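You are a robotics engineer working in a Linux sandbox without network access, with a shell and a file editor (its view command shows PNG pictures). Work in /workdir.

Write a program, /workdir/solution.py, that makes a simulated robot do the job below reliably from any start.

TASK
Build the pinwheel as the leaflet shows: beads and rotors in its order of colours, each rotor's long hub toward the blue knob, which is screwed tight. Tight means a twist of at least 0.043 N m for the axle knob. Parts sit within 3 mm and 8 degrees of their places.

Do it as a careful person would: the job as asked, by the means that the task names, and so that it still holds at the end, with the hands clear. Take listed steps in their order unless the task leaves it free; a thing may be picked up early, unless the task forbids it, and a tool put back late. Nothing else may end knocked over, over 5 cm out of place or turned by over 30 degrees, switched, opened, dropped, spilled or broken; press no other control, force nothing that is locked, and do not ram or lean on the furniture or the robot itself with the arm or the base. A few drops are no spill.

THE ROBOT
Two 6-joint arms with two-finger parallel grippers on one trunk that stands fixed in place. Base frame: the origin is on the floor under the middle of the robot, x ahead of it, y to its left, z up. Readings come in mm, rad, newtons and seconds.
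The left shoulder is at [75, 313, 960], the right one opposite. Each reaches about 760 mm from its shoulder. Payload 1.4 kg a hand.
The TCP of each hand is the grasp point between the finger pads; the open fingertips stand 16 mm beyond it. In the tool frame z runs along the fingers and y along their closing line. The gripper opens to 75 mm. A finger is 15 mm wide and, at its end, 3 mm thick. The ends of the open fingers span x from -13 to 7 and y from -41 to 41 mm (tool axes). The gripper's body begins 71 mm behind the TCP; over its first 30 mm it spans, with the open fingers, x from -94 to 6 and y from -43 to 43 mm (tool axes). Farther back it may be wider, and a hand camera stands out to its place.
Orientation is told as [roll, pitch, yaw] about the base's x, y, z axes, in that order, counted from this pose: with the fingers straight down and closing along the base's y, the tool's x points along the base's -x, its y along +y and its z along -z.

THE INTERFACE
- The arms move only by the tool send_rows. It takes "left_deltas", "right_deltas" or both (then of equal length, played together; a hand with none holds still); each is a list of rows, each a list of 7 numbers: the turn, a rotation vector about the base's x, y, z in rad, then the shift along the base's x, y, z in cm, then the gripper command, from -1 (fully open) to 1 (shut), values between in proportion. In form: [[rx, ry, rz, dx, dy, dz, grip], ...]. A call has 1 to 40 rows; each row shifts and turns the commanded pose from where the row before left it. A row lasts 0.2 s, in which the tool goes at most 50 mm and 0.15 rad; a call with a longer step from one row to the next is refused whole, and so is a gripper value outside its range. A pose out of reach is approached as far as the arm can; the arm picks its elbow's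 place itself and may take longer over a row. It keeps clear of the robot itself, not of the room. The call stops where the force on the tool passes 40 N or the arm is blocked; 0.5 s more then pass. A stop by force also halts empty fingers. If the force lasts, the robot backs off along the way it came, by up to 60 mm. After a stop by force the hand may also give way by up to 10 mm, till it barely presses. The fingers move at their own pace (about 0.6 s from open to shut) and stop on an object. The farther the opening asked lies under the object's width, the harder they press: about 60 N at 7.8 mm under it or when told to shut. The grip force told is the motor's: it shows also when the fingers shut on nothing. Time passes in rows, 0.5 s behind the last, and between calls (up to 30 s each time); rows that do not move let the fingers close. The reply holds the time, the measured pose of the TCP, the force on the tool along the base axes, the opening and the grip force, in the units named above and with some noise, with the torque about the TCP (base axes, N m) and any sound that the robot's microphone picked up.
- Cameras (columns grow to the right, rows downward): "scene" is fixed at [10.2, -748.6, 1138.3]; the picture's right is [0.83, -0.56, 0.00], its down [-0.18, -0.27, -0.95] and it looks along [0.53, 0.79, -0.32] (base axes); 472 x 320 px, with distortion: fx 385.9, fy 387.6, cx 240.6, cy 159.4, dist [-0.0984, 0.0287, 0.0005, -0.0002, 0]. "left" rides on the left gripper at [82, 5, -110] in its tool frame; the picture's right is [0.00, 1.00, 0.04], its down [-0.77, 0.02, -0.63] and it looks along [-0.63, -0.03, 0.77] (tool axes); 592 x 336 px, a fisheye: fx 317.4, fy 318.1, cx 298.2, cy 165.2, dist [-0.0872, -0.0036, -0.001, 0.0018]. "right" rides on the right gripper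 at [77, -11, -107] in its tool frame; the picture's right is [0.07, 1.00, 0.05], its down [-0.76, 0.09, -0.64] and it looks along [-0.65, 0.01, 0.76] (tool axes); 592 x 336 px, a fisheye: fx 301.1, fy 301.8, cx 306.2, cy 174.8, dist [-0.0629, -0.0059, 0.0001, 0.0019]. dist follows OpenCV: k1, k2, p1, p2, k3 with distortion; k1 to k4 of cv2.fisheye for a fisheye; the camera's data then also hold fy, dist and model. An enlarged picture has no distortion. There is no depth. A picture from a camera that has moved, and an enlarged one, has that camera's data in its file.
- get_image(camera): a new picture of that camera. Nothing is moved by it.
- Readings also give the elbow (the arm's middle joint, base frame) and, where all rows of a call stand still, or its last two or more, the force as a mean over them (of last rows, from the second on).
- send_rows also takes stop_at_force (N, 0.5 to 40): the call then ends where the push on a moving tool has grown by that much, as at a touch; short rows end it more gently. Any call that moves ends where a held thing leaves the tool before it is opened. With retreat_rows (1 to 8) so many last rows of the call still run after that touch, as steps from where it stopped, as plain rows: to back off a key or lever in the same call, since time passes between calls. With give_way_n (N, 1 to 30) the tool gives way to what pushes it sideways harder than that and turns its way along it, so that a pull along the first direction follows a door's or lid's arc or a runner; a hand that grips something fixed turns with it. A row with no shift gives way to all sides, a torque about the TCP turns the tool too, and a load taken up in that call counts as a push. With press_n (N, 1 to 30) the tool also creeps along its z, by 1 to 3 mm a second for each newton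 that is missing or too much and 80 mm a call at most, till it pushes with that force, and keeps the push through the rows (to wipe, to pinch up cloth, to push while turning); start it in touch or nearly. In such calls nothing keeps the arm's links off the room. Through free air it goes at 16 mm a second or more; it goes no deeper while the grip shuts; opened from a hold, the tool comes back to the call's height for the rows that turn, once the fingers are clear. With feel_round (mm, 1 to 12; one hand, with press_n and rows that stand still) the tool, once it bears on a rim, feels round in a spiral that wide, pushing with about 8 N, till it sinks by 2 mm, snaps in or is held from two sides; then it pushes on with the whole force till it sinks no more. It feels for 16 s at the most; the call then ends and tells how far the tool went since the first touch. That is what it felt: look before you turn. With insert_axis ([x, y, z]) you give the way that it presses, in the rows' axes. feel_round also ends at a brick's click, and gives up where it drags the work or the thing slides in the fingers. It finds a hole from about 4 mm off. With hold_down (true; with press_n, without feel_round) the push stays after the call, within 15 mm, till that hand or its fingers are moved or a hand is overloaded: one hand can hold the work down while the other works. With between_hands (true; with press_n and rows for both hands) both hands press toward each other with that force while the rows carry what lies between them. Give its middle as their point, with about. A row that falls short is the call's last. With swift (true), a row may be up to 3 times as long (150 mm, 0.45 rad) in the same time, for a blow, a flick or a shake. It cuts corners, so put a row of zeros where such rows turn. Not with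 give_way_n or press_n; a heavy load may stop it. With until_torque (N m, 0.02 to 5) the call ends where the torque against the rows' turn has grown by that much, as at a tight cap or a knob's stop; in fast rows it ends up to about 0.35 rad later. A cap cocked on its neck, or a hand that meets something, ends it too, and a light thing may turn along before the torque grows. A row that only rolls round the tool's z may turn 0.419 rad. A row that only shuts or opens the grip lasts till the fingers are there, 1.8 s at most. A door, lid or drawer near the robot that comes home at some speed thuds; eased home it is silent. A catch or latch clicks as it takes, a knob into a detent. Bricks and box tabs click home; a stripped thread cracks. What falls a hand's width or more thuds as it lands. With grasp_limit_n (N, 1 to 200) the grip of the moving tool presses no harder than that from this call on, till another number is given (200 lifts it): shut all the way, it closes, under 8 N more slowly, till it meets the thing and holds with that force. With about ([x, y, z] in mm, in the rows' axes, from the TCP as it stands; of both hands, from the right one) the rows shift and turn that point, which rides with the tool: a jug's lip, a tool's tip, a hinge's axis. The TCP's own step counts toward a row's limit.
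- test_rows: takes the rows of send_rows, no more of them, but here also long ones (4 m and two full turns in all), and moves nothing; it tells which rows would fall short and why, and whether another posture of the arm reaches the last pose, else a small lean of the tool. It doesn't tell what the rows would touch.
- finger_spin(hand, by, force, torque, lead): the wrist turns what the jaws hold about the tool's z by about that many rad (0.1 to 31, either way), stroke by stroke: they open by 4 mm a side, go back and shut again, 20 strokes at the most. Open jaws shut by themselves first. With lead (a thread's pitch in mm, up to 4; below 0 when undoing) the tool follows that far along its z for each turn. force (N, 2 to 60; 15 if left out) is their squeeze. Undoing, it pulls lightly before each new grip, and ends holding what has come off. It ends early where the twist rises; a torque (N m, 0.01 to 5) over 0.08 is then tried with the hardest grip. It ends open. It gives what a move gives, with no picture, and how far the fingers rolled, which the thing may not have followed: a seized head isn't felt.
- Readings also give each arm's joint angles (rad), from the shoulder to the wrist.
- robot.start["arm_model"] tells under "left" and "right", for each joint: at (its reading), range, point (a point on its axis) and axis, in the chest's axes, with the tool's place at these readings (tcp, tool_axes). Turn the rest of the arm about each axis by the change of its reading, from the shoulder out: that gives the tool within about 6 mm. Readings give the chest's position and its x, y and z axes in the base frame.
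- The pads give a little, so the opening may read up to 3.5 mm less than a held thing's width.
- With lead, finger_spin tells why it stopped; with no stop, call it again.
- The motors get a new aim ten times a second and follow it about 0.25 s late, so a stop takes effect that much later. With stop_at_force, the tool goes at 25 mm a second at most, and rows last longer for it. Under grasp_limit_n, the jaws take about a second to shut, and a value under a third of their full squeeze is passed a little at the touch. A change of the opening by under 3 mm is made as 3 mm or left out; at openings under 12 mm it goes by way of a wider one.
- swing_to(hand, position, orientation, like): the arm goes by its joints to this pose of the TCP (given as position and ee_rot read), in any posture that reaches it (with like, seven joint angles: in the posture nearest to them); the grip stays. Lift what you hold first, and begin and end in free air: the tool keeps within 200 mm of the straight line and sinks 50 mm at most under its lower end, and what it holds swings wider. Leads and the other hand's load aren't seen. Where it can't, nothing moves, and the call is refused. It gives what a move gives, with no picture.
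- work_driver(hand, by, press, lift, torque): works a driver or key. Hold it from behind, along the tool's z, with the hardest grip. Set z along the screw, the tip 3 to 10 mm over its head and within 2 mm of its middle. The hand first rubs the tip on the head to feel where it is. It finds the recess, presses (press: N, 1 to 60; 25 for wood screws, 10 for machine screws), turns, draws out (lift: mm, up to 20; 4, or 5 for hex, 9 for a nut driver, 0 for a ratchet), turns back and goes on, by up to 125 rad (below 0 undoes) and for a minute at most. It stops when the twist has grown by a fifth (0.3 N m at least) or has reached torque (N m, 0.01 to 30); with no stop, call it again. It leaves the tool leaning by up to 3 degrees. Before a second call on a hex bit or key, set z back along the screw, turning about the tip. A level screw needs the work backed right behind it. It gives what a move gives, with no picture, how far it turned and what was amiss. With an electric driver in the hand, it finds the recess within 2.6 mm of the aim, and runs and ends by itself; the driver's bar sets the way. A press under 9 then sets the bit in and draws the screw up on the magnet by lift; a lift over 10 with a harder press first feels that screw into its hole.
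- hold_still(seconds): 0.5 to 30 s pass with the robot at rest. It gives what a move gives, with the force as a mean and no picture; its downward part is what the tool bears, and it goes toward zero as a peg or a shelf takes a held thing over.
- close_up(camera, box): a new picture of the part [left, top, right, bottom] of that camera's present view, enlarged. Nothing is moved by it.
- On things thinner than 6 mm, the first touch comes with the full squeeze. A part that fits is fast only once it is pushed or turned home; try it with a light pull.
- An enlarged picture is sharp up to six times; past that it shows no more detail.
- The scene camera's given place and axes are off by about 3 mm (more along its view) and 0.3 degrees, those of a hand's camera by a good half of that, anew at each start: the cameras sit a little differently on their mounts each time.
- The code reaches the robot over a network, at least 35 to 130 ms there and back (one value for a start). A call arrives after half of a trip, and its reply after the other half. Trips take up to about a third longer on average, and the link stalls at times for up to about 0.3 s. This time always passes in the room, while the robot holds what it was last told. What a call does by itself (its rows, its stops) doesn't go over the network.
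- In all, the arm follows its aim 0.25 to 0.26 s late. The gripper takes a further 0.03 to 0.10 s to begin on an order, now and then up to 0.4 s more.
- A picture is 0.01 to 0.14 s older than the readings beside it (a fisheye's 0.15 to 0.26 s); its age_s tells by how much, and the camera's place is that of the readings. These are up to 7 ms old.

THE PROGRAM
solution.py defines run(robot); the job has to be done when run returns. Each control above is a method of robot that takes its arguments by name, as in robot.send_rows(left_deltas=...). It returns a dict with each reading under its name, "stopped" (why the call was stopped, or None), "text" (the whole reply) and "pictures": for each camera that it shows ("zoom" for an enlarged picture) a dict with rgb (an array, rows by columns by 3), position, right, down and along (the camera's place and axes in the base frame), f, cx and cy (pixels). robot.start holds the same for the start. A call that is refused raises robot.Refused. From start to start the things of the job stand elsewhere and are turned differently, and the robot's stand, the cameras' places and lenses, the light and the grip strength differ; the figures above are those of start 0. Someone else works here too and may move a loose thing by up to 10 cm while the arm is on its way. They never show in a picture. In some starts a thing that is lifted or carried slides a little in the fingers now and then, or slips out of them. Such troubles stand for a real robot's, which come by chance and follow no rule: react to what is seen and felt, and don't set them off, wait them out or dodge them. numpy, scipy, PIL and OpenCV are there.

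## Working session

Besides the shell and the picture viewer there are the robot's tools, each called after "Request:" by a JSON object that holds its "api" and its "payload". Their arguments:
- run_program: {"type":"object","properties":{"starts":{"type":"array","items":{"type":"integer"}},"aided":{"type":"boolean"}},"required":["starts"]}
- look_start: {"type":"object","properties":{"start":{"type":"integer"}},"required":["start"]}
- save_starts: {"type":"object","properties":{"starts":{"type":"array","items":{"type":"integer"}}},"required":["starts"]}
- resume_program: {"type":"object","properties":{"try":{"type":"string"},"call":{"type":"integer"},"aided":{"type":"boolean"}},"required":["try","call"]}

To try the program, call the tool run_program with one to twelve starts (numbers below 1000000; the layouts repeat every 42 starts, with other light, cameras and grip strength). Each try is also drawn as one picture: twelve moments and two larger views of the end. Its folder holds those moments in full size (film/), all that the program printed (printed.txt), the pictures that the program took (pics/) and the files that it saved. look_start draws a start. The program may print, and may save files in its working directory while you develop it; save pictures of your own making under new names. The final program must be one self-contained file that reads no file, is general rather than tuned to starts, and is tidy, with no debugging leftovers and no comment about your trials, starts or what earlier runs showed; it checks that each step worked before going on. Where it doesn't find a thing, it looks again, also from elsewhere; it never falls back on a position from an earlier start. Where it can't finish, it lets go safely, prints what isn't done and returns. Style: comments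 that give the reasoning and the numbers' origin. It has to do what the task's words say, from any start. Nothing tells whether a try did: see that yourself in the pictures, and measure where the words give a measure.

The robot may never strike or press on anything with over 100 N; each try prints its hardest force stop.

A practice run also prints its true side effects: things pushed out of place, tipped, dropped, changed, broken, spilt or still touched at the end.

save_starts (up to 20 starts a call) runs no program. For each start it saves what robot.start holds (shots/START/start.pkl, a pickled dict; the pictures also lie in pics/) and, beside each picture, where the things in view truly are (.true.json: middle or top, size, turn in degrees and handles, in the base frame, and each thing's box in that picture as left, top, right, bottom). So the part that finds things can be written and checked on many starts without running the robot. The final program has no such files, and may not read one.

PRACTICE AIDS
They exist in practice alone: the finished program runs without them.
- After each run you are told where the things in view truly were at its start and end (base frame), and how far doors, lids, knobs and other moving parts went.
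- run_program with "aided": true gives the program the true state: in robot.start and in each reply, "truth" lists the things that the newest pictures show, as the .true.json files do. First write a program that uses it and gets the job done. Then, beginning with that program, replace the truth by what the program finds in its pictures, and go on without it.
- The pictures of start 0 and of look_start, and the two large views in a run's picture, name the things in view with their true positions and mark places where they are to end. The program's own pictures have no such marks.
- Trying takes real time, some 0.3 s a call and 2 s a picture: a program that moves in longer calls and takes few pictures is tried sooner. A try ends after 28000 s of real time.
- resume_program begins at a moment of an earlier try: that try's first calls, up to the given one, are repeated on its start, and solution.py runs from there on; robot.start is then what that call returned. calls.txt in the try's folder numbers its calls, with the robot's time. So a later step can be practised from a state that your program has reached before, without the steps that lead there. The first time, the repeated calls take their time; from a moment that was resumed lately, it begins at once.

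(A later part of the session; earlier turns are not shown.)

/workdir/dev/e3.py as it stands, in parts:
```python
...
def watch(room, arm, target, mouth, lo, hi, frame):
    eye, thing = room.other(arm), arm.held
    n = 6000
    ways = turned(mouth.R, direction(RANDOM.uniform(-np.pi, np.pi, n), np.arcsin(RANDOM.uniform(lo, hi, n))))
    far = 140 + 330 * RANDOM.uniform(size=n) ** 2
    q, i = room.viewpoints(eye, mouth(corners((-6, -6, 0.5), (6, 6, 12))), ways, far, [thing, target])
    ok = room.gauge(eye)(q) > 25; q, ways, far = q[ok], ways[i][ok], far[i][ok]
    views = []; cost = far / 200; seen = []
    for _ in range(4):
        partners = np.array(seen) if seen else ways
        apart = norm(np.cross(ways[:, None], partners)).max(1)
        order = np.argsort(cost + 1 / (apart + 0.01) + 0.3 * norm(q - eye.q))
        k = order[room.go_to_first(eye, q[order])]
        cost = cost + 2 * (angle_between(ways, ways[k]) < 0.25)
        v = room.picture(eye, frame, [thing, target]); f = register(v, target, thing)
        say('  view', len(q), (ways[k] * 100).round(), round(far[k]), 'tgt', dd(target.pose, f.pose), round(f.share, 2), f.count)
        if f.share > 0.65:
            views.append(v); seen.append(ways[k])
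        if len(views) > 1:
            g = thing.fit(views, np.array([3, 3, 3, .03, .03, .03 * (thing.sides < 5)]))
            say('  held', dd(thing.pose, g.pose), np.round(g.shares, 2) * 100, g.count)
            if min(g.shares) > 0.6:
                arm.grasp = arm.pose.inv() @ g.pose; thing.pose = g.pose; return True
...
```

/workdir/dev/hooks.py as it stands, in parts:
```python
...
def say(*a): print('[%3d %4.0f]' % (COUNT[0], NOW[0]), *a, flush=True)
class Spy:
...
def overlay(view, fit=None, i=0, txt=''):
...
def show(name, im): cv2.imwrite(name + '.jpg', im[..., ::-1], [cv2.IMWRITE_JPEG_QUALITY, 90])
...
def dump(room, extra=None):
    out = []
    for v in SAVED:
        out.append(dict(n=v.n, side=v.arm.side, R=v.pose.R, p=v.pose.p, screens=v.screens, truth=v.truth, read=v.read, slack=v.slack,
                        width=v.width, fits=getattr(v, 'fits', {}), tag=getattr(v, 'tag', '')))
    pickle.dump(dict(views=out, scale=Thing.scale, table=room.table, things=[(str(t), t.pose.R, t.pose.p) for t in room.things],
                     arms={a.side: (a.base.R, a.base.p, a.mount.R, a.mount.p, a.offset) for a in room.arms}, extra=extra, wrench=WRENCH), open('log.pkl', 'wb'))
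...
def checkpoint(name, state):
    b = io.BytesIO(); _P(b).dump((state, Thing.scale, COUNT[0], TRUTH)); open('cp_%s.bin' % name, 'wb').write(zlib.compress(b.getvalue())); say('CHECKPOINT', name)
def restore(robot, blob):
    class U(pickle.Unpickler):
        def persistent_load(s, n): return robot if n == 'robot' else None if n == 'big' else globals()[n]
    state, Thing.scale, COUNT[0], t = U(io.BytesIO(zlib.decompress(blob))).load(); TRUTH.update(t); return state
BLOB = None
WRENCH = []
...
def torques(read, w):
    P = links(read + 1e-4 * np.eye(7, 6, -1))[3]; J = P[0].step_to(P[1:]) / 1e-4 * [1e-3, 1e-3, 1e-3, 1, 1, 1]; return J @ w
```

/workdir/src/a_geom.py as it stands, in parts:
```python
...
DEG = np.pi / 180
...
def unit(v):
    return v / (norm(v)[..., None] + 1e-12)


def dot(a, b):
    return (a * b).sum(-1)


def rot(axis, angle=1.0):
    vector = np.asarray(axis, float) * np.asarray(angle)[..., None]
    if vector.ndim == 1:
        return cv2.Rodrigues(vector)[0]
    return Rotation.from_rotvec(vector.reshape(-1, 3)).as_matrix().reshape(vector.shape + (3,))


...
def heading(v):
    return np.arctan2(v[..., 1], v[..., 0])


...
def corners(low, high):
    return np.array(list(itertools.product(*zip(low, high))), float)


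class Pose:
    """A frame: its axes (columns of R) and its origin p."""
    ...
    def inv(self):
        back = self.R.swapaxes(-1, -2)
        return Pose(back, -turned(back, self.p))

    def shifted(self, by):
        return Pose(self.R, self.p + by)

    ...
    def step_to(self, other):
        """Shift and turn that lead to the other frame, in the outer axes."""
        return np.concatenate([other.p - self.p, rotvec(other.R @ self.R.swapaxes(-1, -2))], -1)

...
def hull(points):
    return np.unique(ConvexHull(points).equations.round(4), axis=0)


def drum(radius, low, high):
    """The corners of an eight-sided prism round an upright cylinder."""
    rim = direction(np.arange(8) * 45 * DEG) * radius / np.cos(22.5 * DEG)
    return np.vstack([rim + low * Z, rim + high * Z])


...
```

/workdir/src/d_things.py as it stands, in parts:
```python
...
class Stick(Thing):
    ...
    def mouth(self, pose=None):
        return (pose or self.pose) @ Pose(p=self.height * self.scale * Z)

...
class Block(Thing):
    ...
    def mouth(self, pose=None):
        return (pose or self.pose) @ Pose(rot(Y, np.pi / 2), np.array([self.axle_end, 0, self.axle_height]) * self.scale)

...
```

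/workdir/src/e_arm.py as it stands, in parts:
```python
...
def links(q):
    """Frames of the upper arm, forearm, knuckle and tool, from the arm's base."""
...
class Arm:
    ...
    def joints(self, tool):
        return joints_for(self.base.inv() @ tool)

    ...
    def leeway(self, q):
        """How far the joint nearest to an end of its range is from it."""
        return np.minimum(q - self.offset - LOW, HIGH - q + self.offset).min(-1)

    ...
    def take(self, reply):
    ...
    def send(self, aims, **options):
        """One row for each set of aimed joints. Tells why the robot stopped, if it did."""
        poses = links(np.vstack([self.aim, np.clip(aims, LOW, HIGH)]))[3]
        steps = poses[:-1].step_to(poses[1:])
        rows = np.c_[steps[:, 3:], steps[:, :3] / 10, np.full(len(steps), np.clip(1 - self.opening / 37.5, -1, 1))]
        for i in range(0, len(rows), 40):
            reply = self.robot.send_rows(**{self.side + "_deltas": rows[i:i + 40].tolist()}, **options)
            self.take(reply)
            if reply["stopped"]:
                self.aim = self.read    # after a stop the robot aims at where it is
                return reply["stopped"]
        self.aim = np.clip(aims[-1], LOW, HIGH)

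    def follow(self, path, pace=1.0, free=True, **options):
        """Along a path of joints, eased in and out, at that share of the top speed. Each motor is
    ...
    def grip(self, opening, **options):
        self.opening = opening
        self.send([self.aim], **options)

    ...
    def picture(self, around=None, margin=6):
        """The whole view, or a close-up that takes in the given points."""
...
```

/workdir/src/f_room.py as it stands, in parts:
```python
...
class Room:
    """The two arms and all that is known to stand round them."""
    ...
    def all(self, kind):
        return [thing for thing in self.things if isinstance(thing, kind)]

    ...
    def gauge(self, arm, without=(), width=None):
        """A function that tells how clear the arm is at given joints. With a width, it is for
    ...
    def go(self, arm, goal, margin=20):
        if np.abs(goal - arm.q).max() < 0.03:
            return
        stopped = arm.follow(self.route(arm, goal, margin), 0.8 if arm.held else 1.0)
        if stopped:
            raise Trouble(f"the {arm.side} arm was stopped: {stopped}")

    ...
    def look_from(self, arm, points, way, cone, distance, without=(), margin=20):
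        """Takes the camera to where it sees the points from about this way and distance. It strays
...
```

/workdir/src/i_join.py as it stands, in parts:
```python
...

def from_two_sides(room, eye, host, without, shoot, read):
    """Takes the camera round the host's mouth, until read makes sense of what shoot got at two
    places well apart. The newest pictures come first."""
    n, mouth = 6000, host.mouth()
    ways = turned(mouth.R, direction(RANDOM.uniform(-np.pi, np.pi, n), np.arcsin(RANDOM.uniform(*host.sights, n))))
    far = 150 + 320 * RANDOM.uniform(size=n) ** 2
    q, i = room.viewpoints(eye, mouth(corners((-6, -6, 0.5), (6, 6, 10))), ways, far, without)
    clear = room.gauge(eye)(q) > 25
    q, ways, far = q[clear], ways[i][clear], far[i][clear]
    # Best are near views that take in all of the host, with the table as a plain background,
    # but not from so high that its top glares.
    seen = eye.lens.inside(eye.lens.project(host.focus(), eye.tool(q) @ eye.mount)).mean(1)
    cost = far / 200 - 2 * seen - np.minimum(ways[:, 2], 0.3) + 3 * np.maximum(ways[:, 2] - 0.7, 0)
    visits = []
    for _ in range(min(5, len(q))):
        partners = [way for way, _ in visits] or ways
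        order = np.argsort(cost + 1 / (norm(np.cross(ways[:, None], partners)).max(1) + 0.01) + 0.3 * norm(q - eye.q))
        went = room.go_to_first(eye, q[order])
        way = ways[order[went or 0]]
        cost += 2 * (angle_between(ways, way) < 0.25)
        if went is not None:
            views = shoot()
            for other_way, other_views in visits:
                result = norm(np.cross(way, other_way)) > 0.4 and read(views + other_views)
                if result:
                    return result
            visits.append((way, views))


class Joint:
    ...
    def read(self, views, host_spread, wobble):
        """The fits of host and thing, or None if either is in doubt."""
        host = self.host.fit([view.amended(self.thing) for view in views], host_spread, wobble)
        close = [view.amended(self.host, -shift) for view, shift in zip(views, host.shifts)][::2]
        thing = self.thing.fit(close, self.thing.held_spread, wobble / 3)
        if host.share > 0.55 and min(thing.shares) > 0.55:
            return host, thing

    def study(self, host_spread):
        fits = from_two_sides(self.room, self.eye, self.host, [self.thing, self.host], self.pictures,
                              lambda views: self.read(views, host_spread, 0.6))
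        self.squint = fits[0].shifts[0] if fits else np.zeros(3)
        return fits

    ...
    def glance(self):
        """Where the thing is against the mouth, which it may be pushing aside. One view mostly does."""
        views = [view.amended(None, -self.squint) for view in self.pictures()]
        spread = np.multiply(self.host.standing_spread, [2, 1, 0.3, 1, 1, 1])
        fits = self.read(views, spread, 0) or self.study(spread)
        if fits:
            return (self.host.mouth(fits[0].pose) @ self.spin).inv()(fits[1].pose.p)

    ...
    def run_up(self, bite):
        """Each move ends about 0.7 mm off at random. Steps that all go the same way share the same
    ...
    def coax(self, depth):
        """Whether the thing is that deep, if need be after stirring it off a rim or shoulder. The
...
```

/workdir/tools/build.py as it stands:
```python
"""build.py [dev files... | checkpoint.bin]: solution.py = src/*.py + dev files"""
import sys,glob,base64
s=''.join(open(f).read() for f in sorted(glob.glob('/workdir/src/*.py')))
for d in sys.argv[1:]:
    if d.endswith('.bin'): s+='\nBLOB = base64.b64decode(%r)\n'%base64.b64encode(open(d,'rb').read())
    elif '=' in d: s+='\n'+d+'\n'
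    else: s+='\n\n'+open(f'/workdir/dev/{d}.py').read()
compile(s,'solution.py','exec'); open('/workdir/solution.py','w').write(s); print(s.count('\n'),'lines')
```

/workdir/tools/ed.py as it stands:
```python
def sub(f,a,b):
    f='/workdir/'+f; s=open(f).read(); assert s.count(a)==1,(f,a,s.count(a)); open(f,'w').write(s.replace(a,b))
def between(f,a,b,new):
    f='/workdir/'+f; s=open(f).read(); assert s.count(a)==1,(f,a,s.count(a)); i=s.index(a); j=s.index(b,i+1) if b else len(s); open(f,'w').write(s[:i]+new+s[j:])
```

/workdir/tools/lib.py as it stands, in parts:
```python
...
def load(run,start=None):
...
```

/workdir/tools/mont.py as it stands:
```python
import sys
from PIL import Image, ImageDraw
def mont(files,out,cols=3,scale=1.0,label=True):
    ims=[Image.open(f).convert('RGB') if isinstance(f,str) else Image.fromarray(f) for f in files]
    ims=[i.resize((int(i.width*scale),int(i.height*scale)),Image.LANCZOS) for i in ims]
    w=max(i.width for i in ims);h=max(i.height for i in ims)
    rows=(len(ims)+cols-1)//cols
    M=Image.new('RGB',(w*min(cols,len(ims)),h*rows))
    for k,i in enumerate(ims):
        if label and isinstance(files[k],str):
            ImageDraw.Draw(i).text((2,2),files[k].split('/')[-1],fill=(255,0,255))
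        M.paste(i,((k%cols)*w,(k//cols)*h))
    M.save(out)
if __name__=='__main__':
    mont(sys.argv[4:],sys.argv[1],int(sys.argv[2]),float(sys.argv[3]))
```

View /workdir/v/m.png

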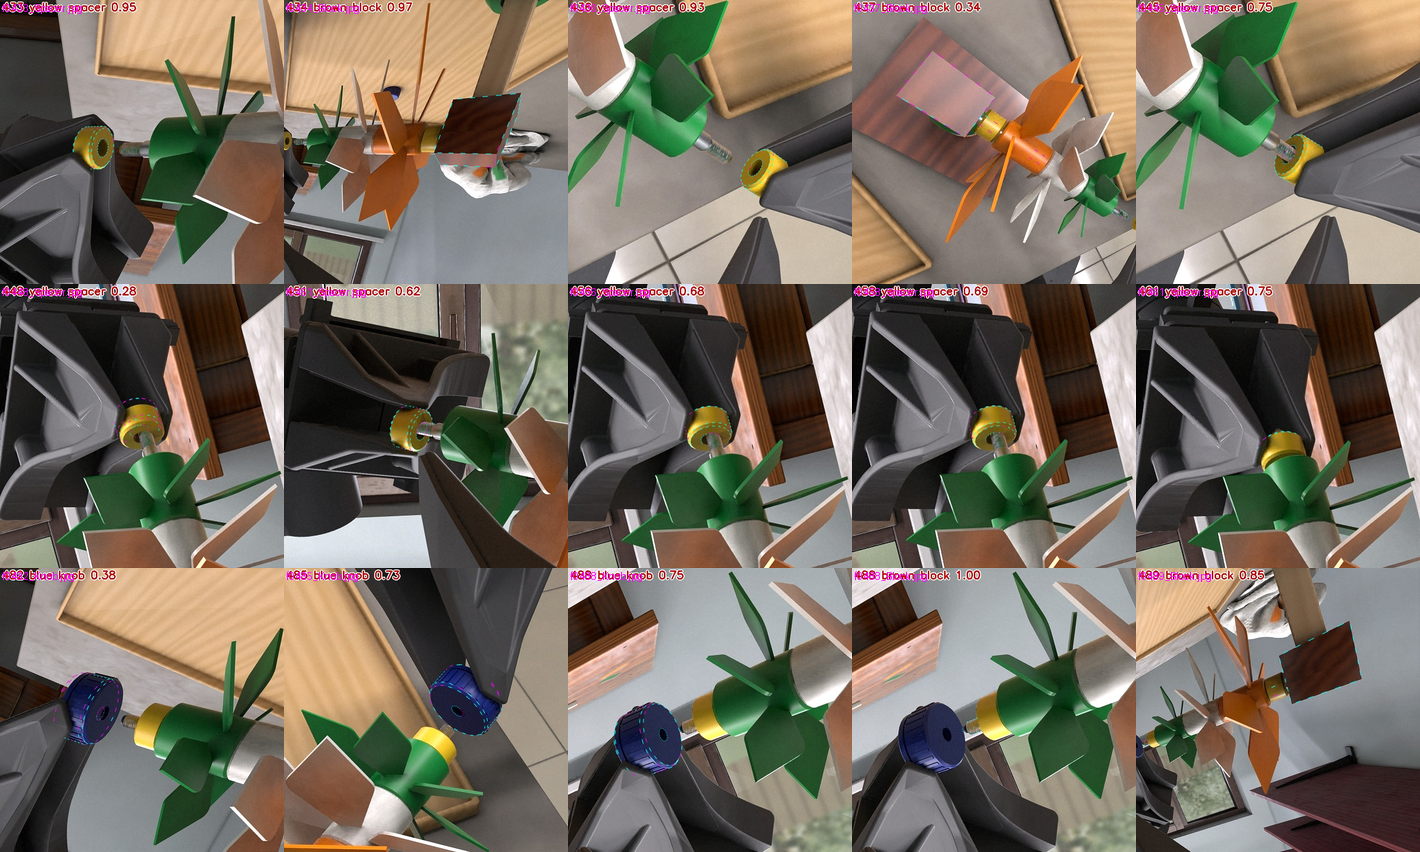

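```bash
cd /workdir && python3 - <<'E'
exec(open('tools/ed.py').read())
sub('src/i_join.py',"def from_two_sides(room, eye, host, without, shoot, read):","def from_two_sides(room, eye, host, mouth, without, shoot, read):")
sub('src/i_join.py',"    n, mouth = 6000, host.mouth()\n","    n = 6000\n")
sub('src/i_join.py',"""        fits = from_two_sides(self.room, self.eye, self.host, [self.thing, self.host], self.pictures,""","""        face = self.goal.shifted(-max(self.depth + 5, 0) * self.goal.z)
        fits = from_two_sides(self.room, self.eye, self.host, face, [self.thing, self.host], self.pictures,""")
E
cat > dev/e7.py <<'E'
def tr(*names): return [(t['name'][-5:], t['centre'], t['yaw'], t['tilt']) for t in TRUTH['now'] if any(n in t['name'] for n in names) and t['centre'][2] > 0]
def run(robot):
    room = None
    try:
        robot = Spy(robot); j = restore(robot, BLOB); room, arm, knob = j.room, j.arm, j.thing
        def rep(tag): g = j.glance(); say(tag, g, 'bel', j.goal.inv()(knob.pose.p), 'M %.0f' % (1000 * np.dot(robot.last.get('right_moment', [0, 0, 0]), j.goal.z)), tr('knob'))
        def tools(angles, depth): return j.goal.shifted(-np.multiply.outer(depth, j.goal.z)) @ Pose(rot(Z, -np.asarray(angles))) @ arm.grasp.inv()
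        a = np.arange(-180, 181, 10) * DEG; q = arm.joints(tools(a, 3.0)); ok = (arm.leeway(q) > .06) & (room.gauge(arm, [knob], 37)(q) > 0)
        say((a[ok] / DEG).round()); lo, hi = a[ok].min(), a[ok].max(); lo = max(lo, -1.4); hi = min(hi, 1.4)
        def turn(a, b, d, pace=.4, **k): return arm.follow(arm.joints(tools(np.linspace(a, b, 12), d)), pace, False, **k)
        j.run_up(3); rep('in')
        j.coax(9); rep('stirred')
        turn(0, hi, 3.0); rep('turned')
        turn(hi, hi, -5.0); rep('pulled')
        checkpoint('k1', (j, lo, hi))
    except Exception: traceback.print_exc()
    if room: dump(room)
E
python3 tools/build.py hooks aid e7 runs/028_start1/cp_knob.bin
```

```text
1604 lines
```

Request:
{"api": "resume_program", "payload": {"try": "028_start1", "call": 489, "aided": true}}

```text
start 1: the program ran to its end; ended at 1007 s after 36 calls; force stops 0; side effects: pinwheel knob is still touched; picture: runs/029_start1/film.png
truly, at the start (base frame, mm): pinwheel foot middle [411.0, -30.0, 757.0], turned -44.0 degrees; square stick middle [382.0, 133.0, 757.0], turned 93.0 degrees; axle block middle [382.0, 176.0, 762.0], turned -76.0 degrees; pinwheel rotor middle [527.0, -226.0, 760.0], turned 8.0 degrees; large bead middle [407.0, 261.0, 761.0], turned -143.0 degrees; pinwheel rotor middle [446.0, -392.0, 760.0], turned -55.0 degrees; large bead middle [283.0, 374.0, 756.0], turned 47.0 degrees; pinwheel rotor middle [361.0, -264.0, 760.0], turned -94.0 degrees; large bead middle [277.0, 292.0, 761.0], turned 120.0 degrees; axle spacer middle [209.0, 195.0, 746.0], turned 92.0 degrees; axle spacer middle [350.0, 224.0, 751.0], turned 178.0 degrees; axle knob middle [514.0, -351.0, 754.0], turned -178.0 degrees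; stick parts tray middle [369.0, 200.0, 752.0], turned -76.0 degrees; rotor tray middle [486.0, -308.0, 749.0], turned -79.0 degrees; pinwheel leaflet middle [713.0, 53.0, 874.0], turned -73.0 degrees
truly, at the end (base frame, mm): pinwheel foot middle [411.0, -31.0, 758.0], turned -44.0 degrees; square stick middle [408.0, -35.0, 843.0], turned 46.0 degrees; axle block middle [367.0, -77.0, 931.0], turned -45.0 degrees; pinwheel rotor middle [379.0, -65.0, 934.0], turned -45.0 degrees; large bead middle [410.0, -32.0, 789.0], turned -114.0 degrees; pinwheel rotor middle [360.0, -83.0, 933.0], turned 137.0 degrees; large bead middle [409.0, -33.0, 818.0], turned -103.0 degrees; pinwheel rotor middle [342.0, -102.0, 932.0], turned -62.0 degrees; large bead middle [408.0, -35.0, 848.0], turned 156.0 degrees; axle spacer middle [391.0, -53.0, 935.0], turned 96.0 degrees; axle spacer middle [330.0, -114.0, 931.0], turned 133.0 degrees; axle knob middle [319.0, -125.0, 931.0], turned 149.0 degrees; rotor tray middle [486.0, -308.0, 749.0], turned -79.0 degrees; stick parts tray middle [369.0, 200.0, 752.0], turned -76.0 degrees; pinwheel leaflet middle [713.0, 53.0, 874.0], turned -73.0 degrees
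[489  948] [-110. -100.  -90.  -80.  -70.  -60.  -50.  -40.  -30.  -20.  -10.    0.   10.   20.   30.   40.]
[497  955] in [ 0.2  0.9 -2.7] bel [ 1.   1.4 -3.8] M 0 [(' knob', [325.0, -120.0, 932.0], 142.0, 94)]
[504  965] stirred None bel [ 0.7  0.7 -3.7] M 0 [(' knob', [325.0, -120.0, 930.0], 140.0, 93)]
[507  975] turned None bel [-0.1  1.7 -2.9] M 0 [(' knob', [322.0, -119.0, 931.0], 148.0, 92)]
[525 1006] pulled None bel [1.2 0.7 4. ] M 0 [(' knob', [319.0, -125.0, 931.0], 149.0, 92)]
[525 1006] CHECKPOINT k1
```

```bash
cd /workdir && cat > dev/e8.py <<'E'
def tr(*names): return [(t['name'][-5:], t['centre']) for t in TRUTH['now'] if any(n in t['name'] for n in names) and t['centre'][2] > 0]
def run(robot):
    room = None
    try:
        robot = Spy(robot); j, lo, hi = restore(robot, BLOB); room, arm, knob = j.room, j.arm, j.thing; lo = -105 * DEG
        def tools(angles, depth): return j.goal.shifted(-np.multiply.outer(depth, j.goal.z)) @ Pose(rot(Z, -np.asarray(angles))) @ arm.grasp.inv()
        def turn(a, b, d, pace=.6, **k): return arm.follow(arm.joints(tools(np.linspace(a, b, 12), d)), pace, False, **k)
        d = 3.0; turn(hi, hi, d)
        side = unit(np.cross(Z, j.goal.z)); side *= np.sign(side @ (j.eye.stand.p - j.goal.p))
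        room.look_from(j.eye, j.goal(corners((-2, -2, -8), (2, 2, -5))), side + .3 * Z, .1, 190, [knob, j.host] + room.all(Spacer), 60)
        for k in range(26):
            arm.grip(37); turn(hi, lo, d, 1); arm.grip(0, grasp_limit_n=4); T = []; w = arm.width
            A = np.linspace(lo, hi, 5)
            for a, b in zip(A, A[1:]):
                turn(a, b, d); T.append(torques(arm.read, WRENCH[-1][-1])[5] * 1000)
                if b == A[1]: v = room.picture(j.eye, j.goal(drum(18, -35, 35))); show('k%02d' % k, overlay(v, txt=str(k)))
            say(k, np.round(T), 'w', w, robot.last['right_grip_force'], j.goal.inv()(knob.pose.p), tr('knob', 'block'))
        checkpoint('k2', (j, lo, hi))
    except Exception: traceback.print_exc()
    if room: dump(room)
E
python3 tools/build.py hooks aid e8 runs/029_start1/cp_k1.bin
```

```text
1607 lines
```

Request:
{"api": "resume_program", "payload": {"try": "029_start1", "call": 525, "aided": true}}

```text
start 1: the program ran to its end; ended at 1818 s after 224 calls; force stops 0; side effects: the hand isn't clear of pinwheel knob; picture: runs/030_start1/film.png
truly, at the start (base frame, mm): pinwheel foot middle [411.0, -30.0, 757.0], turned -44.0 degrees; square stick middle [382.0, 133.0, 757.0], turned 93.0 degrees; axle block middle [382.0, 176.0, 762.0], turned -76.0 degrees; pinwheel rotor middle [527.0, -226.0, 760.0], turned 8.0 degrees; large bead middle [407.0, 261.0, 761.0], turned -143.0 degrees; pinwheel rotor middle [446.0, -392.0, 760.0], turned -55.0 degrees; large bead middle [283.0, 374.0, 756.0], turned 47.0 degrees; pinwheel rotor middle [361.0, -264.0, 760.0], turned -94.0 degrees; large bead middle [277.0, 292.0, 761.0], turned 120.0 degrees; axle spacer middle [209.0, 195.0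, 746.0], turned 92.0 degrees; axle spacer middle [350.0, 224.0, 751.0], turned 178.0 degrees; axle knob middle [514.0, -351.0, 754.0], turned -178.0 degrees; stick parts tray middle [369.0, 200.0, 752.0], turned -76.0 degrees; rotor tray middle [486.0, -308.0, 749.0], turned -79.0 degrees; pinwheel leaflet middle [713.0, 53.0, 874.0], turned -73.0 degrees
truly, at the end (base frame, mm): pinwheel foot middle [411.0, -31.0, 757.0], turned -43.0 degrees; square stick middle [410.0, -32.0, 842.0], turned 47.0 degrees; axle block middle [372.0, -70.0, 930.0], turned -43.0 degrees; pinwheel rotor middle [382.0, -59.0, 934.0], turned -43.0 degrees; large bead middle [411.0, -32.0, 788.0], turned -107.0 degrees; pinwheel rotor middle [364.0, -78.0, 932.0], turned 139.0 degrees; large bead middle [411.0, -32.0, 818.0], turned -87.0 degrees; pinwheel rotor middle [347.0, -96.0, 931.0], turned -66.0 degrees; large bead middle [410.0, -32.0, 847.0], turned -179.0 degrees; axle spacer middle [394.0, -47.0, 934.0], turned 114.0 degrees; axle spacer middle [335.0, -109.0, 930.0], turned 134.0 degrees; axle knob middle [327.0, -117.0, 930.0], turned -48.0 degrees; rotor tray middle [486.0, -308.0, 749.0], turned -79.0 degrees; stick parts tray middle [369.0, 200.0, 752.0], turned -76.0 degrees
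  2.3 -6.7] [('block', [372.0, -69.0, 932.0]), (' knob', [325.0, -116.0, 934.0])]
[616 1334] 9 [ 16. -28. 116.  99.] w 25.4 4.7 [ 3.3  2.  -8.2] [('block', [374.0, -68.0, 933.0]), (' knob', [328.0, -115.0, 935.0])]
[625 1368] 10 [ 104.  -98.  113. -130.] w 25.0 6.4 [ 3.6  1.8 -7.5] [('block', [372.0, -68.0, 933.0]), (' knob', [327.0, -115.0, 935.0])]
[634 1402] 11 [ 64.  37. 157. 131.] w 25.0 5.2 [ 3.4  2.2 -7.7] [('block', [374.0, -69.0, 933.0]), (' knob', [328.0, -115.0, 935.0])]
[643 1436] 12 [51. 45. 88. 67.] w 25.0 6.1 [ 2.6  2.5 -7.2] [('block', [373.0, -68.0, 933.0]), (' knob', [327.0, -114.0, 935.0])]
[652 1470] 13 [ 15. -46.  79. 208.] w 25.0 5.4 [ 4.   2.  -7.2] [('block', [374.0, -69.0, 933.0]), (' knob', [328.0, -114.0, 935.0])]
[657 1487] STOPPED stopped in row 13 (right hand): the held thing left the tool; the commanded pose is now the measured one
[661 1501] 14 [126.  36. 142.  83.] w 25.0 38.8 [-2.2  3.9 -2.8] [('block', [376.0, -68.0, 932.0]), (' knob', [331.0, -114.0, 934.0])]
[669 1529] 15 [116.  31. 121.  97.] w 0.4 0.0 [ 0.7  4.3 -1.3] [('block', [377.0, -71.0, 932.0]), (' knob', [333.0, -118.0, 933.0])]
[677 1558] 16 [ 37.   1.  84. 107.] w 0.0 21.0 [-0.7  4.  -0.7] [('block', [375.0, -70.0, 931.0]), (' knob', [330.0, -116.0, 932.0])]
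[685 1586] 17 [ 12.  -8. 154. 168.] w 0.0 28.1 [-0.8  4.7  0.1] [('block', [376.0, -72.0, 931.0]), (' knob', [333.0, -119.0, 932.0])]
[693 1615] 18 [135.  19.  74.  93.] w 0.0 0.0 [-0.4  4.9  0.4] [('block', [375.0, -71.0, 931.0]), (' knob', [330.0, -118.0, 932.0])]
[701 1644] 19 [ 92.   5.  91. 135.] w 0.4 0.1 [-1.9  5.3  1.7] [('block', [373.0, -71.0, 930.0]), (' knob', [329.0, -118.0, 930.0])]
[709 1673] 20 [ 72.  31. 134. 150.] w 0.8 0.0 [-0.6  4.8  2.2] [('block', [374.0, -72.0, 931.0]), (' knob', [330.0, -119.0, 930.0])]
[717 1702] 21 [ 71. -18. 114. 174.] w 0.0 0.1 [-2.2  5.   2. ] [('block', [373.0, -72.0, 930.0]), (' knob', [329.0, -119.0, 930.0])]
[725 1731] 22 [122. -27. 178.  89.] w 0.0 0.0 [-2.2  5.2  3.1] [('block', [373.0, -72.0, 930.0]), (' knob', [329.0, -119.0, 930.0])]
[733 1760] 23 [ 57.  -3.  45. 114.] w 0.0 0.0 [-1.3  5.1  3.5] [('block', [373.0, -72.0, 930.0]), (' knob', [329.0, -119.0, 930.0])]
[741 1789] 24 [ 98.  67. 143. 152.] w 0.0 0.0 [-1.9  4.   5.1] [('block', [372.0, -70.0, 930.0]), (' knob', [327.0, -117.0, 930.0])]
[749 1818] 25 [ 75. -10.  75. 164.] w 0.0 0.1 [-1.8  4.8  5.2] [('block', [372.0, -70.0, 930.0]), (' knob', [327.0, -117.0, 930.0])]
[749 1818] CHECKPOINT k2
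```

```bash
cd /workdir/runs/030_start1; head -10 printed.txt; python3 - <<'E'
import sys; sys.path.insert(0,'../../tools')
from mont import mont
import numpy as np; from PIL import Image
mont([np.array(Image.open('k%02d.jpg'%k))[130:470,130:470] for k in list(range(0,17))+[25]],'../../v/m.png',6,.7)
E
```

```text
[535 1043] 0 [  57.   64.  110. -118.] w 25.0 7.1 [ 1.   2.6 -3.1] [('block', [373.0, -70.0, 932.0]), (' knob', [325.0, -118.0, 933.0])]
[544 1074] 1 [ 60.  75. 134. 127.] w 25.0 4.3 [ 2.2  2.8 -4.2] [('block', [372.0, -69.0, 932.0]), (' knob', [325.0, -117.0, 934.0])]
[553 1106] 2 [  57.   43.  185. -164.] w 25.0 4.6 [ 2.5  3.1 -5.1] [('block', [373.0, -68.0, 933.0]), (' knob', [326.0, -117.0, 935.0])]
[562 1138] 3 [ 19.  21. 115. 146.] w 25.0 4.7 [ 2.7  2.4 -5.1] [('block', [373.0, -68.0, 933.0]), (' knob', [326.0, -116.0, 935.0])]
[572 1174] 4 [  3.  38. 121. 174.] w 25.0 4.9 [ 2.2  1.4 -4.1] [('block', [372.0, -68.0, 932.0]), (' knob', [326.0, -117.0, 933.0])]
[581 1206] 5 [  99.   86.   93. -207.] w 25.0 4.6 [ 3.9  3.1 -3.5] [('block', [373.0, -69.0, 933.0]), (' knob', [326.0, -117.0, 935.0])]
[586 1221] STOPPED stopped in row 5 (right hand): the held thing left the tool; the commanded pose is now the measured one
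[590 1235] 6 [ 11.  82. 141.  99.] w 25.0 39.4 [-2.7  3.8 -2.2] [('block', [381.0, -72.0, 933.0]), (' knob', [338.0, -123.0, 936.0])]
[598 1267] 7 [ 34.   1. 107. -70.] w 25.0 4.8 [ 1.2  3.8 -6.1] [('block', [372.0, -68.0, 932.0]), (' knob', [325.0, -114.0, 934.0])]
[607 1300] 8 [ 114.   48.  140. -208.] w 25.4 5.3 [ 2.3  2.3 -6.7] [('block', [372.0, -69.0, 932.0]), (' knob', [325.0, -116.0, 934.0])]
```

View /workdir/v/m.png

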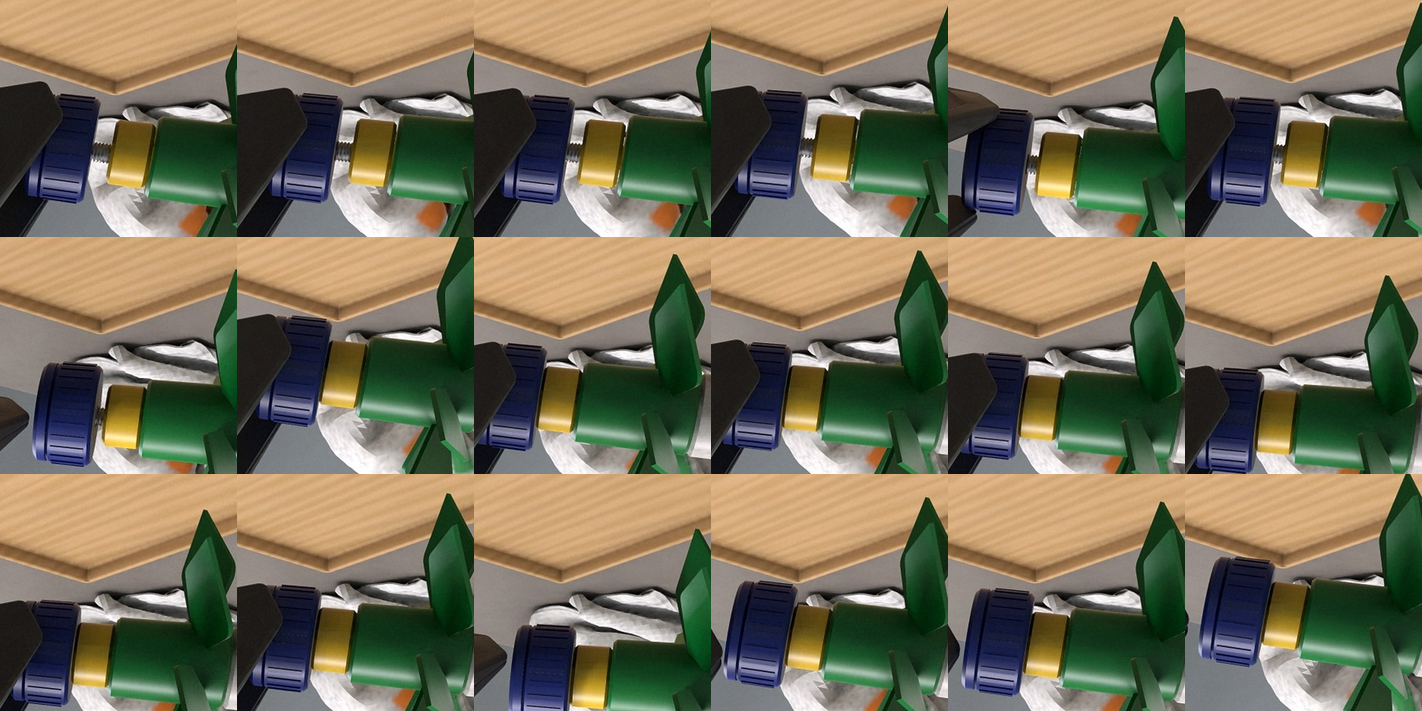

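```bash
cd /workdir && cat > dev/j2.py <<'E'
def run(robot):
    robot = Spy(robot); room = Room(robot); room.table = 740; arm = room.right
    room.unknown = [hull(corners((150, -900, 0), (1500, 900, 830))), hull(corners((570, -900, 0), (1500, 900, 1060)))]
    room.go(arm, np.array([20, -20, 120, 20, 20, -8]) * DEG)
    def move(row, n):
        for i in range(n): r = robot.send_rows(right_deltas=[[*row, -1]] * 40)
        arm.take(r); return links(arm.read)[3]
    for ax in (X, Y):
        P = move([*(ax * .002), .02, 0, 0], 1)
        for a, d in ((.0004, .014), (.0014, .016), (.00014, .025)):
            Q = move([*(ax * a), d, 0, 0], 3); s = P.step_to(Q) / 120; P = Q; say(ax, a, d, s[:3] * 100, s[3:] * 1e5)
    say(robot.last['text']); say(robot.test_rows(right_deltas=[[.00123, 0, 0, 50.1234, 0, 0, -1]])['text'])
E
python3 tools/build.py hooks j2
```

```text
1553 lines
```

Request:
{"api": "run_program", "payload": {"starts": [1], "aided": true}}

```text
start 1: the program ran to its end; ended at 175 s after 22 calls; force stops 0; side effects: none; picture: runs/031_start1/film.png
truly, at the start (base frame, mm): pinwheel foot middle [411.0, -30.0, 757.0], turned -44.0 degrees; square stick middle [382.0, 133.0, 757.0], turned 93.0 degrees; axle block middle [382.0, 176.0, 762.0], turned -76.0 degrees; pinwheel rotor middle [527.0, -226.0, 760.0], turned 8.0 degrees; large bead middle [407.0, 261.0, 761.0], turned -143.0 degrees; pinwheel rotor middle [446.0, -392.0, 760.0], turned -55.0 degrees; large bead middle [283.0, 374.0, 756.0], turned 47.0 degrees; pinwheel rotor middle [361.0, -264.0, 760.0], turned -94.0 degrees; large bead middle [277.0, 292.0, 761.0], turned 120.0 degrees; axle spacer middle [209.0, 195.0, 746.0], turned 92.0 degrees; axle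 spacer middle [350.0, 224.0, 751.0], turned 178.0 degrees; axle knob middle [514.0, -351.0, 754.0], turned -178.0 degrees; stick parts tray middle [369.0, 200.0, 752.0], turned -76.0 degrees; rotor tray middle [486.0, -308.0, 749.0], turned -79.0 degrees; pinwheel leaflet middle [713.0, 53.0, 874.0], turned -73.0 degrees
truly, at the end (base frame, mm): pinwheel foot middle [411.0, -30.0, 757.0], turned -44.0 degrees; square stick middle [382.0, 133.0, 757.0], turned 93.0 degrees; axle block middle [382.0, 176.0, 762.0], turned -76.0 degrees; pinwheel rotor middle [527.0, -226.0, 760.0], turned 8.0 degrees; large bead middle [407.0, 261.0, 761.0], turned -143.0 degrees; pinwheel rotor middle [446.0, -392.0, 760.0], turned -55.0 degrees; large bead middle [283.0, 374.0, 756.0], turned 47.0 degrees; pinwheel rotor middle [361.0, -264.0, 760.0], turned -94.0 degrees; large bead middle [277.0, 292.0, 761.0], turned 120.0 degrees; axle spacer middle [209.0, 195.0, 746.0], turned 92.0 degrees; axle spacer middle [350.0, 224.0, 751.0], turned 178.0 degrees; axle knob middle [514.0, -351.0, 754.0], turned -178.0 degrees; stick parts tray middle [369.0, 200.0, 752.0], turned -76.0 degrees; pinwheel leaflet middle [713.0, 53.0, 874.0], turned -73.0 degrees; rotor tray middle [486.0, -308.0, 749.0], turned -79.0 degrees
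[  5   38] [1. 0. 0.] 0.0004 0.014 [ 9.5 -0.3 -0.4] [38.6 -3.1  0.7]
[  8   64] [1. 0. 0.] 0.0014 0.016 [20.8 -0.2  0.2] [137.7   1.7  -2.7]
[ 11   90] [1. 0. 0.] 0.00014 0.025 [18.7  0.2 -0.9] [20.6  0.7 -0.4]
[ 15  124] [0. 1. 0.] 0.0004 0.014 [10.2  0.1  0.9] [-0.3 38.3  1.9]
[ 18  149] [0. 1. 0.] 0.0014 0.016 [19.9 -0.5  0.3] [  0.1 136.7   2.1]
[ 21  175] [0. 1. 0.] 0.00014 0.025 [19.5  0.7 -1.3] [ 0.2 20.  -3.3]
[ 21  175] time_s: 175.0
left_position: [327.2, 224.9, 970.4]
left_ee_rot: [0.005, -0.01, -0.01]
left_wrist_force: [0.7, 0.0, 0.3]
left_moment: [0.02, -0.02, 0.03]
left_gripper_width: 74.9
left_grip_force: 0.1
left_joint angles: [0.243, 0.176, 0.0, 1.67, 1.288, 1.58, 0.232]
left_elbow: [123.9, 284.0, 1220.0]
right_position: [520.3, -127.1, 1079.0]
right_ee_rot: [0.808, -0.927, -0.014]
right_wrist_force: [-4.9, -0.5, -2.4]
right_moment: [-0.04, -0.04, -0.02]
right_gripper_width: 74.9
right_grip_force: 0.1
right_joint angles: [0.136, 0.237, 0.0, 1.548, 0.351, 0.885, 0.115]
right_elbow: [141.1, -288.8, 1216.9]
right joints allow a turn about the tool's z of: [1.92, -2.094]
chest position: [-0.0, 0.2, 960.0]
chest axes: [[1.0, 0.0, 0.0], [0.0, 1.0, 0.0], [0.0, 0.0, 1.0]]
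[ 22  175] right hand would fall short: row 1 (row 1: the arm is stretched; short by 373.0 mm and 0.0 rad; no clear posture reaches the last pose from here)
```

```bash
cd /workdir && python3 - <<'E'
exec(open('tools/ed.py').read())
sub('src/e_arm.py',"""        steps = poses[:-1].step_to(poses[1:])
        rows = np.c_""","""        poses.p = poses.p.round(1)  # the robot rounds each shift so, and the errors would add up
        steps = poses[:-1].step_to(poses[1:])
        rows = np.c_""")
between('dev/e8.py',"        for k in range(26)","        checkpoint","""        arm.grasp = Pose(arm.grasp.R, np.array([-3, 0, 5]) - 7 * arm.grasp.z); at = hi; stops = 0
        for k in range(24):
            arm.grip(39); arm.follow(arm.joints(tools(np.linspace(at, lo, 12), d)), 1.3); arm.grip(0, grasp_limit_n=10); w = arm.width
            st = turn(lo, hi, d, .9, until_torque=.05); at = -heading((j.goal.inv() @ knob.pose).x); d += (at - lo) / 6.28
            M = WRENCH[-1][-1]; gf = robot.last['right_grip_force']
            v = room.picture(j.eye, j.goal(drum(18, -35, 35))); show('k%02d' % k, overlay(v, txt=str(k)))
            say(k, 'at %.0f d %.1f T6 %.0f M %.0f' % (at / DEG, d, torques(arm.read, M)[5] * 1000, M[3:] @ j.goal.z * 1000), w, gf, j.goal.inv()(knob.pose.p), [t[1] for t in tr('knob', 'block')])
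            stops += bool(st)
            if stops > 3: break
""")
sub('dev/e8.py',"(j, lo, hi))\n    exc","(j, lo, hi, at, d))\n    exc")
E
python3 tools/build.py hooks aid e8 runs/029_start1/cp_k1.bin
```

```text
1610 lines
```

Request:
{"api": "resume_program", "payload": {"try": "029_start1", "call": 525, "aided": true}}

```text
start 1: the program ran to its end; ended at 1041 s after 10 calls; force stops 0; side effects: the hand isn't clear of pinwheel knob; picture: runs/032_start1/film.png
truly, at the start (base frame, mm): pinwheel foot middle [411.0, -30.0, 757.0], turned -44.0 degrees; square stick middle [382.0, 133.0, 757.0], turned 93.0 degrees; axle block middle [382.0, 176.0, 762.0], turned -76.0 degrees; pinwheel rotor middle [527.0, -226.0, 760.0], turned 8.0 degrees; large bead middle [407.0, 261.0, 761.0], turned -143.0 degrees; pinwheel rotor middle [446.0, -392.0, 760.0], turned -55.0 degrees; large bead middle [283.0, 374.0, 756.0], turned 47.0 degrees; pinwheel rotor middle [361.0, -264.0, 760.0], turned -94.0 degrees; large bead middle [277.0, 292.0, 761.0], turned 120.0 degrees; axle spacer middle [209.0, 195.0, 746.0], turned 92.0 degrees; axle spacer middle [350.0, 224.0, 751.0], turned 178.0 degrees; axle knob middle [514.0, -351.0, 754.0], turned -178.0 degrees; stick parts tray middle [369.0, 200.0, 752.0], turned -76.0 degrees; rotor tray middle [486.0, -308.0, 749.0], turned -79.0 degrees; pinwheel leaflet middle [713.0, 53.0, 874.0], turned -73.0 degrees
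truly, at the end (base frame, mm): pinwheel foot middle [411.0, -31.0, 757.0], turned -44.0 degrees; square stick middle [410.0, -32.0, 842.0], turned 46.0 degrees; axle block middle [372.0, -71.0, 930.0], turned -44.0 degrees; pinwheel rotor middle [383.0, -59.0, 934.0], turned -44.0 degrees; large bead middle [411.0, -31.0, 788.0], turned -114.0 degrees; pinwheel rotor middle [365.0, -77.0, 932.0], turned 138.0 degrees; large bead middle [411.0, -31.0, 818.0], turned -103.0 degrees; pinwheel rotor middle [348.0, -96.0, 931.0], turned -64.0 degrees; large bead middle [410.0, -31.0, 847.0], turned 156.0 degrees; axle spacer middle [395.0, -47.0, 935.0], turned 101.0 degrees; axle spacer middle [335.0, -109.0, 930.0], turned 134.0 degrees; axle knob middle [325.0, -120.0, 930.0], turned -42.0 degrees; rotor tray middle [486.0, -308.0, 749.0], turned -79.0 degrees; stick parts tray middle [369.0, 200.0, 752.0], turned -76.0 degrees; pinwheel leaflet middle [713.0, 53.0, 874.0], turned -73.0 degrees
[533 1040] 0 at 46 d 3.4 T6 -43 M 15 25.4 8.1 [-1.4  3.5 -4.2] [[373.0, -69.0, 931.0], [324.0, -116.0, 932.0]]
Traceback (most recent call last):
  File "solution.py", line 1599, in run
    arm.grip(39); arm.follow(arm.joints(tools(np.linspace(at, lo, 12), d)), 1.3); arm.grip(0, grasp_limit_n=10); w = arm.width
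                  ~~~~~~~~~~^^^^^^^^^^^^^^^^^^^^^^^^^^^^^^^^^^^^^^^^^^^^^^^^^^^^
  File "solution.py", line 829, in follow
    stopped = self.send(self.eased(aims), **options)
  File "solution.py", line 1536, in send
    r = _send(self, aims, **o); l = self.robot.last
  File "solution.py", line 803, in send
    reply = self.robot.send_rows(**{self.side + "_deltas": rows[i:i + 40].tolist()}, **options)
  File "solution.py", line 1480, in f
    r = getattr(s.r, n)(**k); COUNT[0] += 1; s.note(r)
Refused: row 10 steps farther than a row can; nothing moved
```

```bash
cd /workdir && sed -i 's/, d)), 1.3)/, d)), 1.0)/' dev/e8.py && python3 tools/build.py hooks aid e8 runs/029_start1/cp_k1.bin && python3 - <<'E'
import pickle,numpy as np
np.set_printoptions(precision=1,suppress=True,linewidth=220)
for r in ('032','030'):
  for n,side,st,aim,read,w in pickle.load(open(f'runs/{r}_start1/log.pkl','rb'))['wrench'][:16]:
    if side=='right': print(n,read*57.3,(aim-read)*1e3)
E
```

```text
1610 lines
526 [ -1.   24.2 153.2 -74.9  77.9  70.7] [ 10.3   8.6   2.7 -31.8 -15.6  25.8]
528 [ -0.9  24.9 153.4 -77.3  77.5  72.5] [ 8.5 -3.8 -0.2  9.  -8.5 -6.6]
529 [ 55.7 -12.8 167.3 -44.1 -34.9 -45.2] [  70.5  176.2   33.5 -285.  -135.1 -171.6]
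530 [ 55.9 -12.7 167.5 -44.6 -35.2 -45.7] [  67.6  174.8   30.4 -276.4 -131.5 -163.1]
532 [  1.5  29.5 152.7 -86.2  76.4  83.4] [   4.9  -61.7   20.2  114.4   -8.7 -170.3]
534 [  1.5  29.6 152.7 -86.2  76.4  83.7] [   4.1  -61.8   19.9  115.    -8.1 -175.6]
526 [ -0.9  24.2 153.2 -75.3  77.7  71.1] [  8.9   9.5   2.9 -25.1 -12.6  18. ]
528 [ -0.8  24.9 153.3 -77.7  77.5  72.9] [  7.5  -3.    0.4  17.5  -7.9 -13.3]
529 [ 59.  -13.1 169.1 -46.4 -39.4 -48. ] [  51.   124.9   23.7 -199.4  -94.  -108.7]
530 [ 59.1 -12.5 169.4 -47.5 -39.5 -48.6] [  49.8  114.6   17.7 -180.3  -92.4  -99.5]
531 [ 39.  -30.5 159.6 -11.5  -5.4 -21.1] [  81.1    6.8   16.5  -23.3 -112.4  -34.5]
533 [ 16.3 -22.2 152.2  -4.3  32.8  -3.5] [ 62.7 -43.   14.2  16.6 -91.5 -27.4]
534 [  2.8  -2.9 148.8 -14.6  62.1  18.1] [ 29.8 -58.7   0.4  54.1 -53.6 -72.3]
535 [ -1.2  29.2 153.1 -86.8  78.8  82.3] [   7.6  -78.7   11.7  175.    -6.7 -178. ]
536 [ -1.3  29.1 153.1 -86.3  78.8  82.2] [   9.4  -76.1   12.3  166.2   -7.5 -176.5]
538 [ 58.8 -12.5 168.9 -47.8 -39.8 -47.4] [  55.6  114.8   26.4 -176.5  -86.2 -120. ]
539 [ 58.9 -12.4 169.  -48.1 -40.1 -47.5] [  52.7  113.1   24.5 -170.9  -81.2 -118.5]
540 [ 38.9 -30.1 158.8 -11.2  -5.8 -20. ] [  83.4    0.9   30.2  -29.5 -104.2  -54.3]
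542 [ 16.6 -22.4 151.7  -3.4  31.4  -2.1] [ 57.7 -38.7  23.5   1.4 -67.7 -51.2]
543 [  2.8  -3.  147.5 -11.6  61.5  17.8] [ 29.7 -57.1  22.9   0.5 -43.4 -67.1]
544 [ -1.1  29.6 152.7 -87.   78.8  84.7] [   6.5  -85.1   18.5  179.4   -7.4 -218.7]
```

Request:
{"api": "resume_program", "payload": {"try": "029_start1", "call": 525, "aided": true}}

```text
start 1: the program ran to its end; ended at 1207 s after 50 calls; force stops 0; side effects: pinwheel knob is still touched; picture: runs/033_start1/film.png
truly, at the start (base frame, mm): pinwheel foot middle [411.0, -30.0, 757.0], turned -44.0 degrees; square stick middle [382.0, 133.0, 757.0], turned 93.0 degrees; axle block middle [382.0, 176.0, 762.0], turned -76.0 degrees; pinwheel rotor middle [527.0, -226.0, 760.0], turned 8.0 degrees; large bead middle [407.0, 261.0, 761.0], turned -143.0 degrees; pinwheel rotor middle [446.0, -392.0, 760.0], turned -55.0 degrees; large bead middle [283.0, 374.0, 756.0], turned 47.0 degrees; pinwheel rotor middle [361.0, -264.0, 760.0], turned -94.0 degrees; large bead middle [277.0, 292.0, 761.0], turned 120.0 degrees; axle spacer middle [209.0, 195.0, 746.0], turned 92.0 degrees; axle spacer middle [350.0, 224.0, 751.0], turned 178.0 degrees; axle knob middle [514.0, -351.0, 754.0], turned -178.0 degrees; stick parts tray middle [369.0, 200.0, 752.0], turned -76.0 degrees; rotor tray middle [486.0, -308.0, 749.0], turned -79.0 degrees; pinwheel leaflet middle [713.0, 53.0, 874.0], turned -73.0 degrees
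truly, at the end (base frame, mm): pinwheel foot middle [411.0, -30.0, 757.0], turned -44.0 degrees; square stick middle [411.0, -27.0, 842.0], turned 45.0 degrees; axle block middle [374.0, -60.0, 929.0], turned -45.0 degrees; pinwheel rotor middle [383.0, -51.0, 933.0], turned -44.0 degrees; large bead middle [411.0, -29.0, 788.0], turned -112.0 degrees; pinwheel rotor middle [365.0, -69.0, 931.0], turned 139.0 degrees; large bead middle [412.0, -28.0, 818.0], turned -92.0 degrees; pinwheel rotor middle [347.0, -87.0, 928.0], turned 163.0 degrees; large bead middle [412.0, -27.0, 847.0], turned 179.0 degrees; axle spacer middle [395.0, -39.0, 934.0], turned 92.0 degrees; axle spacer middle [335.0, -99.0, 927.0], turned 131.0 degrees; axle knob middle [327.0, -107.0, 926.0], turned -34.0 degrees; rotor tray middle [486.0, -308.0, 749.0], turned -79.0 degrees; stick parts tray middle [369.0, 200.0, 752.0], turned -76.0 degrees; pinwheel leaflet middle [713.0, 53.0, 874.0], turned -73.0 degrees
[533 1038] 0 at 46 d 3.4 T6 -46 M 7 25.4 12.8 [-1.6  3.2 -3.4] [[373.0, -69.0, 931.0], [323.0, -116.0, 932.0]]
[540 1066] 1 at 47 d 3.8 T6 -55 M 45 25.4 10.3 [-3.6  2.3 -6.8] [[373.0, -67.0, 930.0], [324.0, -114.0, 930.0]]
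[547 1096] 2 at 49 d 4.3 T6 153 M -7 25.4 8.5 [ -3.1   1.6 -11.5] [[376.0, -68.0, 931.0], [328.0, -116.0, 931.0]]
[554 1127] 3 at 50 d 4.7 T6 -159 M 70 24.2 13.5 [ -4.6   2.2 -13.5] [[377.0, -68.0, 930.0], [329.0, -115.0, 930.0]]
[559 1146] STOPPED stopped in row 10 (right hand): the torque grew by the amount asked; the commanded pose is now the measured one
[560 1146] 4 at 23 d 5.1 T6 -43 M 63 29.6 3.9 [-13.2  -4.5 -35.9] [[382.0, -66.0, 930.0], [335.0, -114.0, 928.0]]
[564 1166] STOPPED stopped in row 32 (right hand): the torque grew by the amount asked; the commanded pose is now the measured one
[565 1166] 5 at 21 d 5.4 T6 -20 M 17 24.2 10.8 [-21.2   3.5  -5.8] [[378.0, -67.0, 929.0], [332.0, -116.0, 927.0]]
[569 1186] STOPPED stopped in row 35 (right hand): the torque grew by the amount asked; the commanded pose is now the measured one
[570 1186] 6 at 12 d 5.7 T6 -27 M 31 24.6 11.2 [-22.1   6.1  -9.4] [[374.0, -62.0, 929.0], [326.0, -109.0, 926.0]]
[574 1207] STOPPED stopped in row 33 (right hand): the torque grew by the amount asked; the commanded pose is now the measured one
[575 1207] 7 at 0 d 6.0 T6 -28 M 19 24.6 11.4 [-25.9   3.9 -12.3] [[374.0, -60.0, 929.0], [327.0, -107.0, 926.0]]
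[575 1207] CHECKPOINT k2
```

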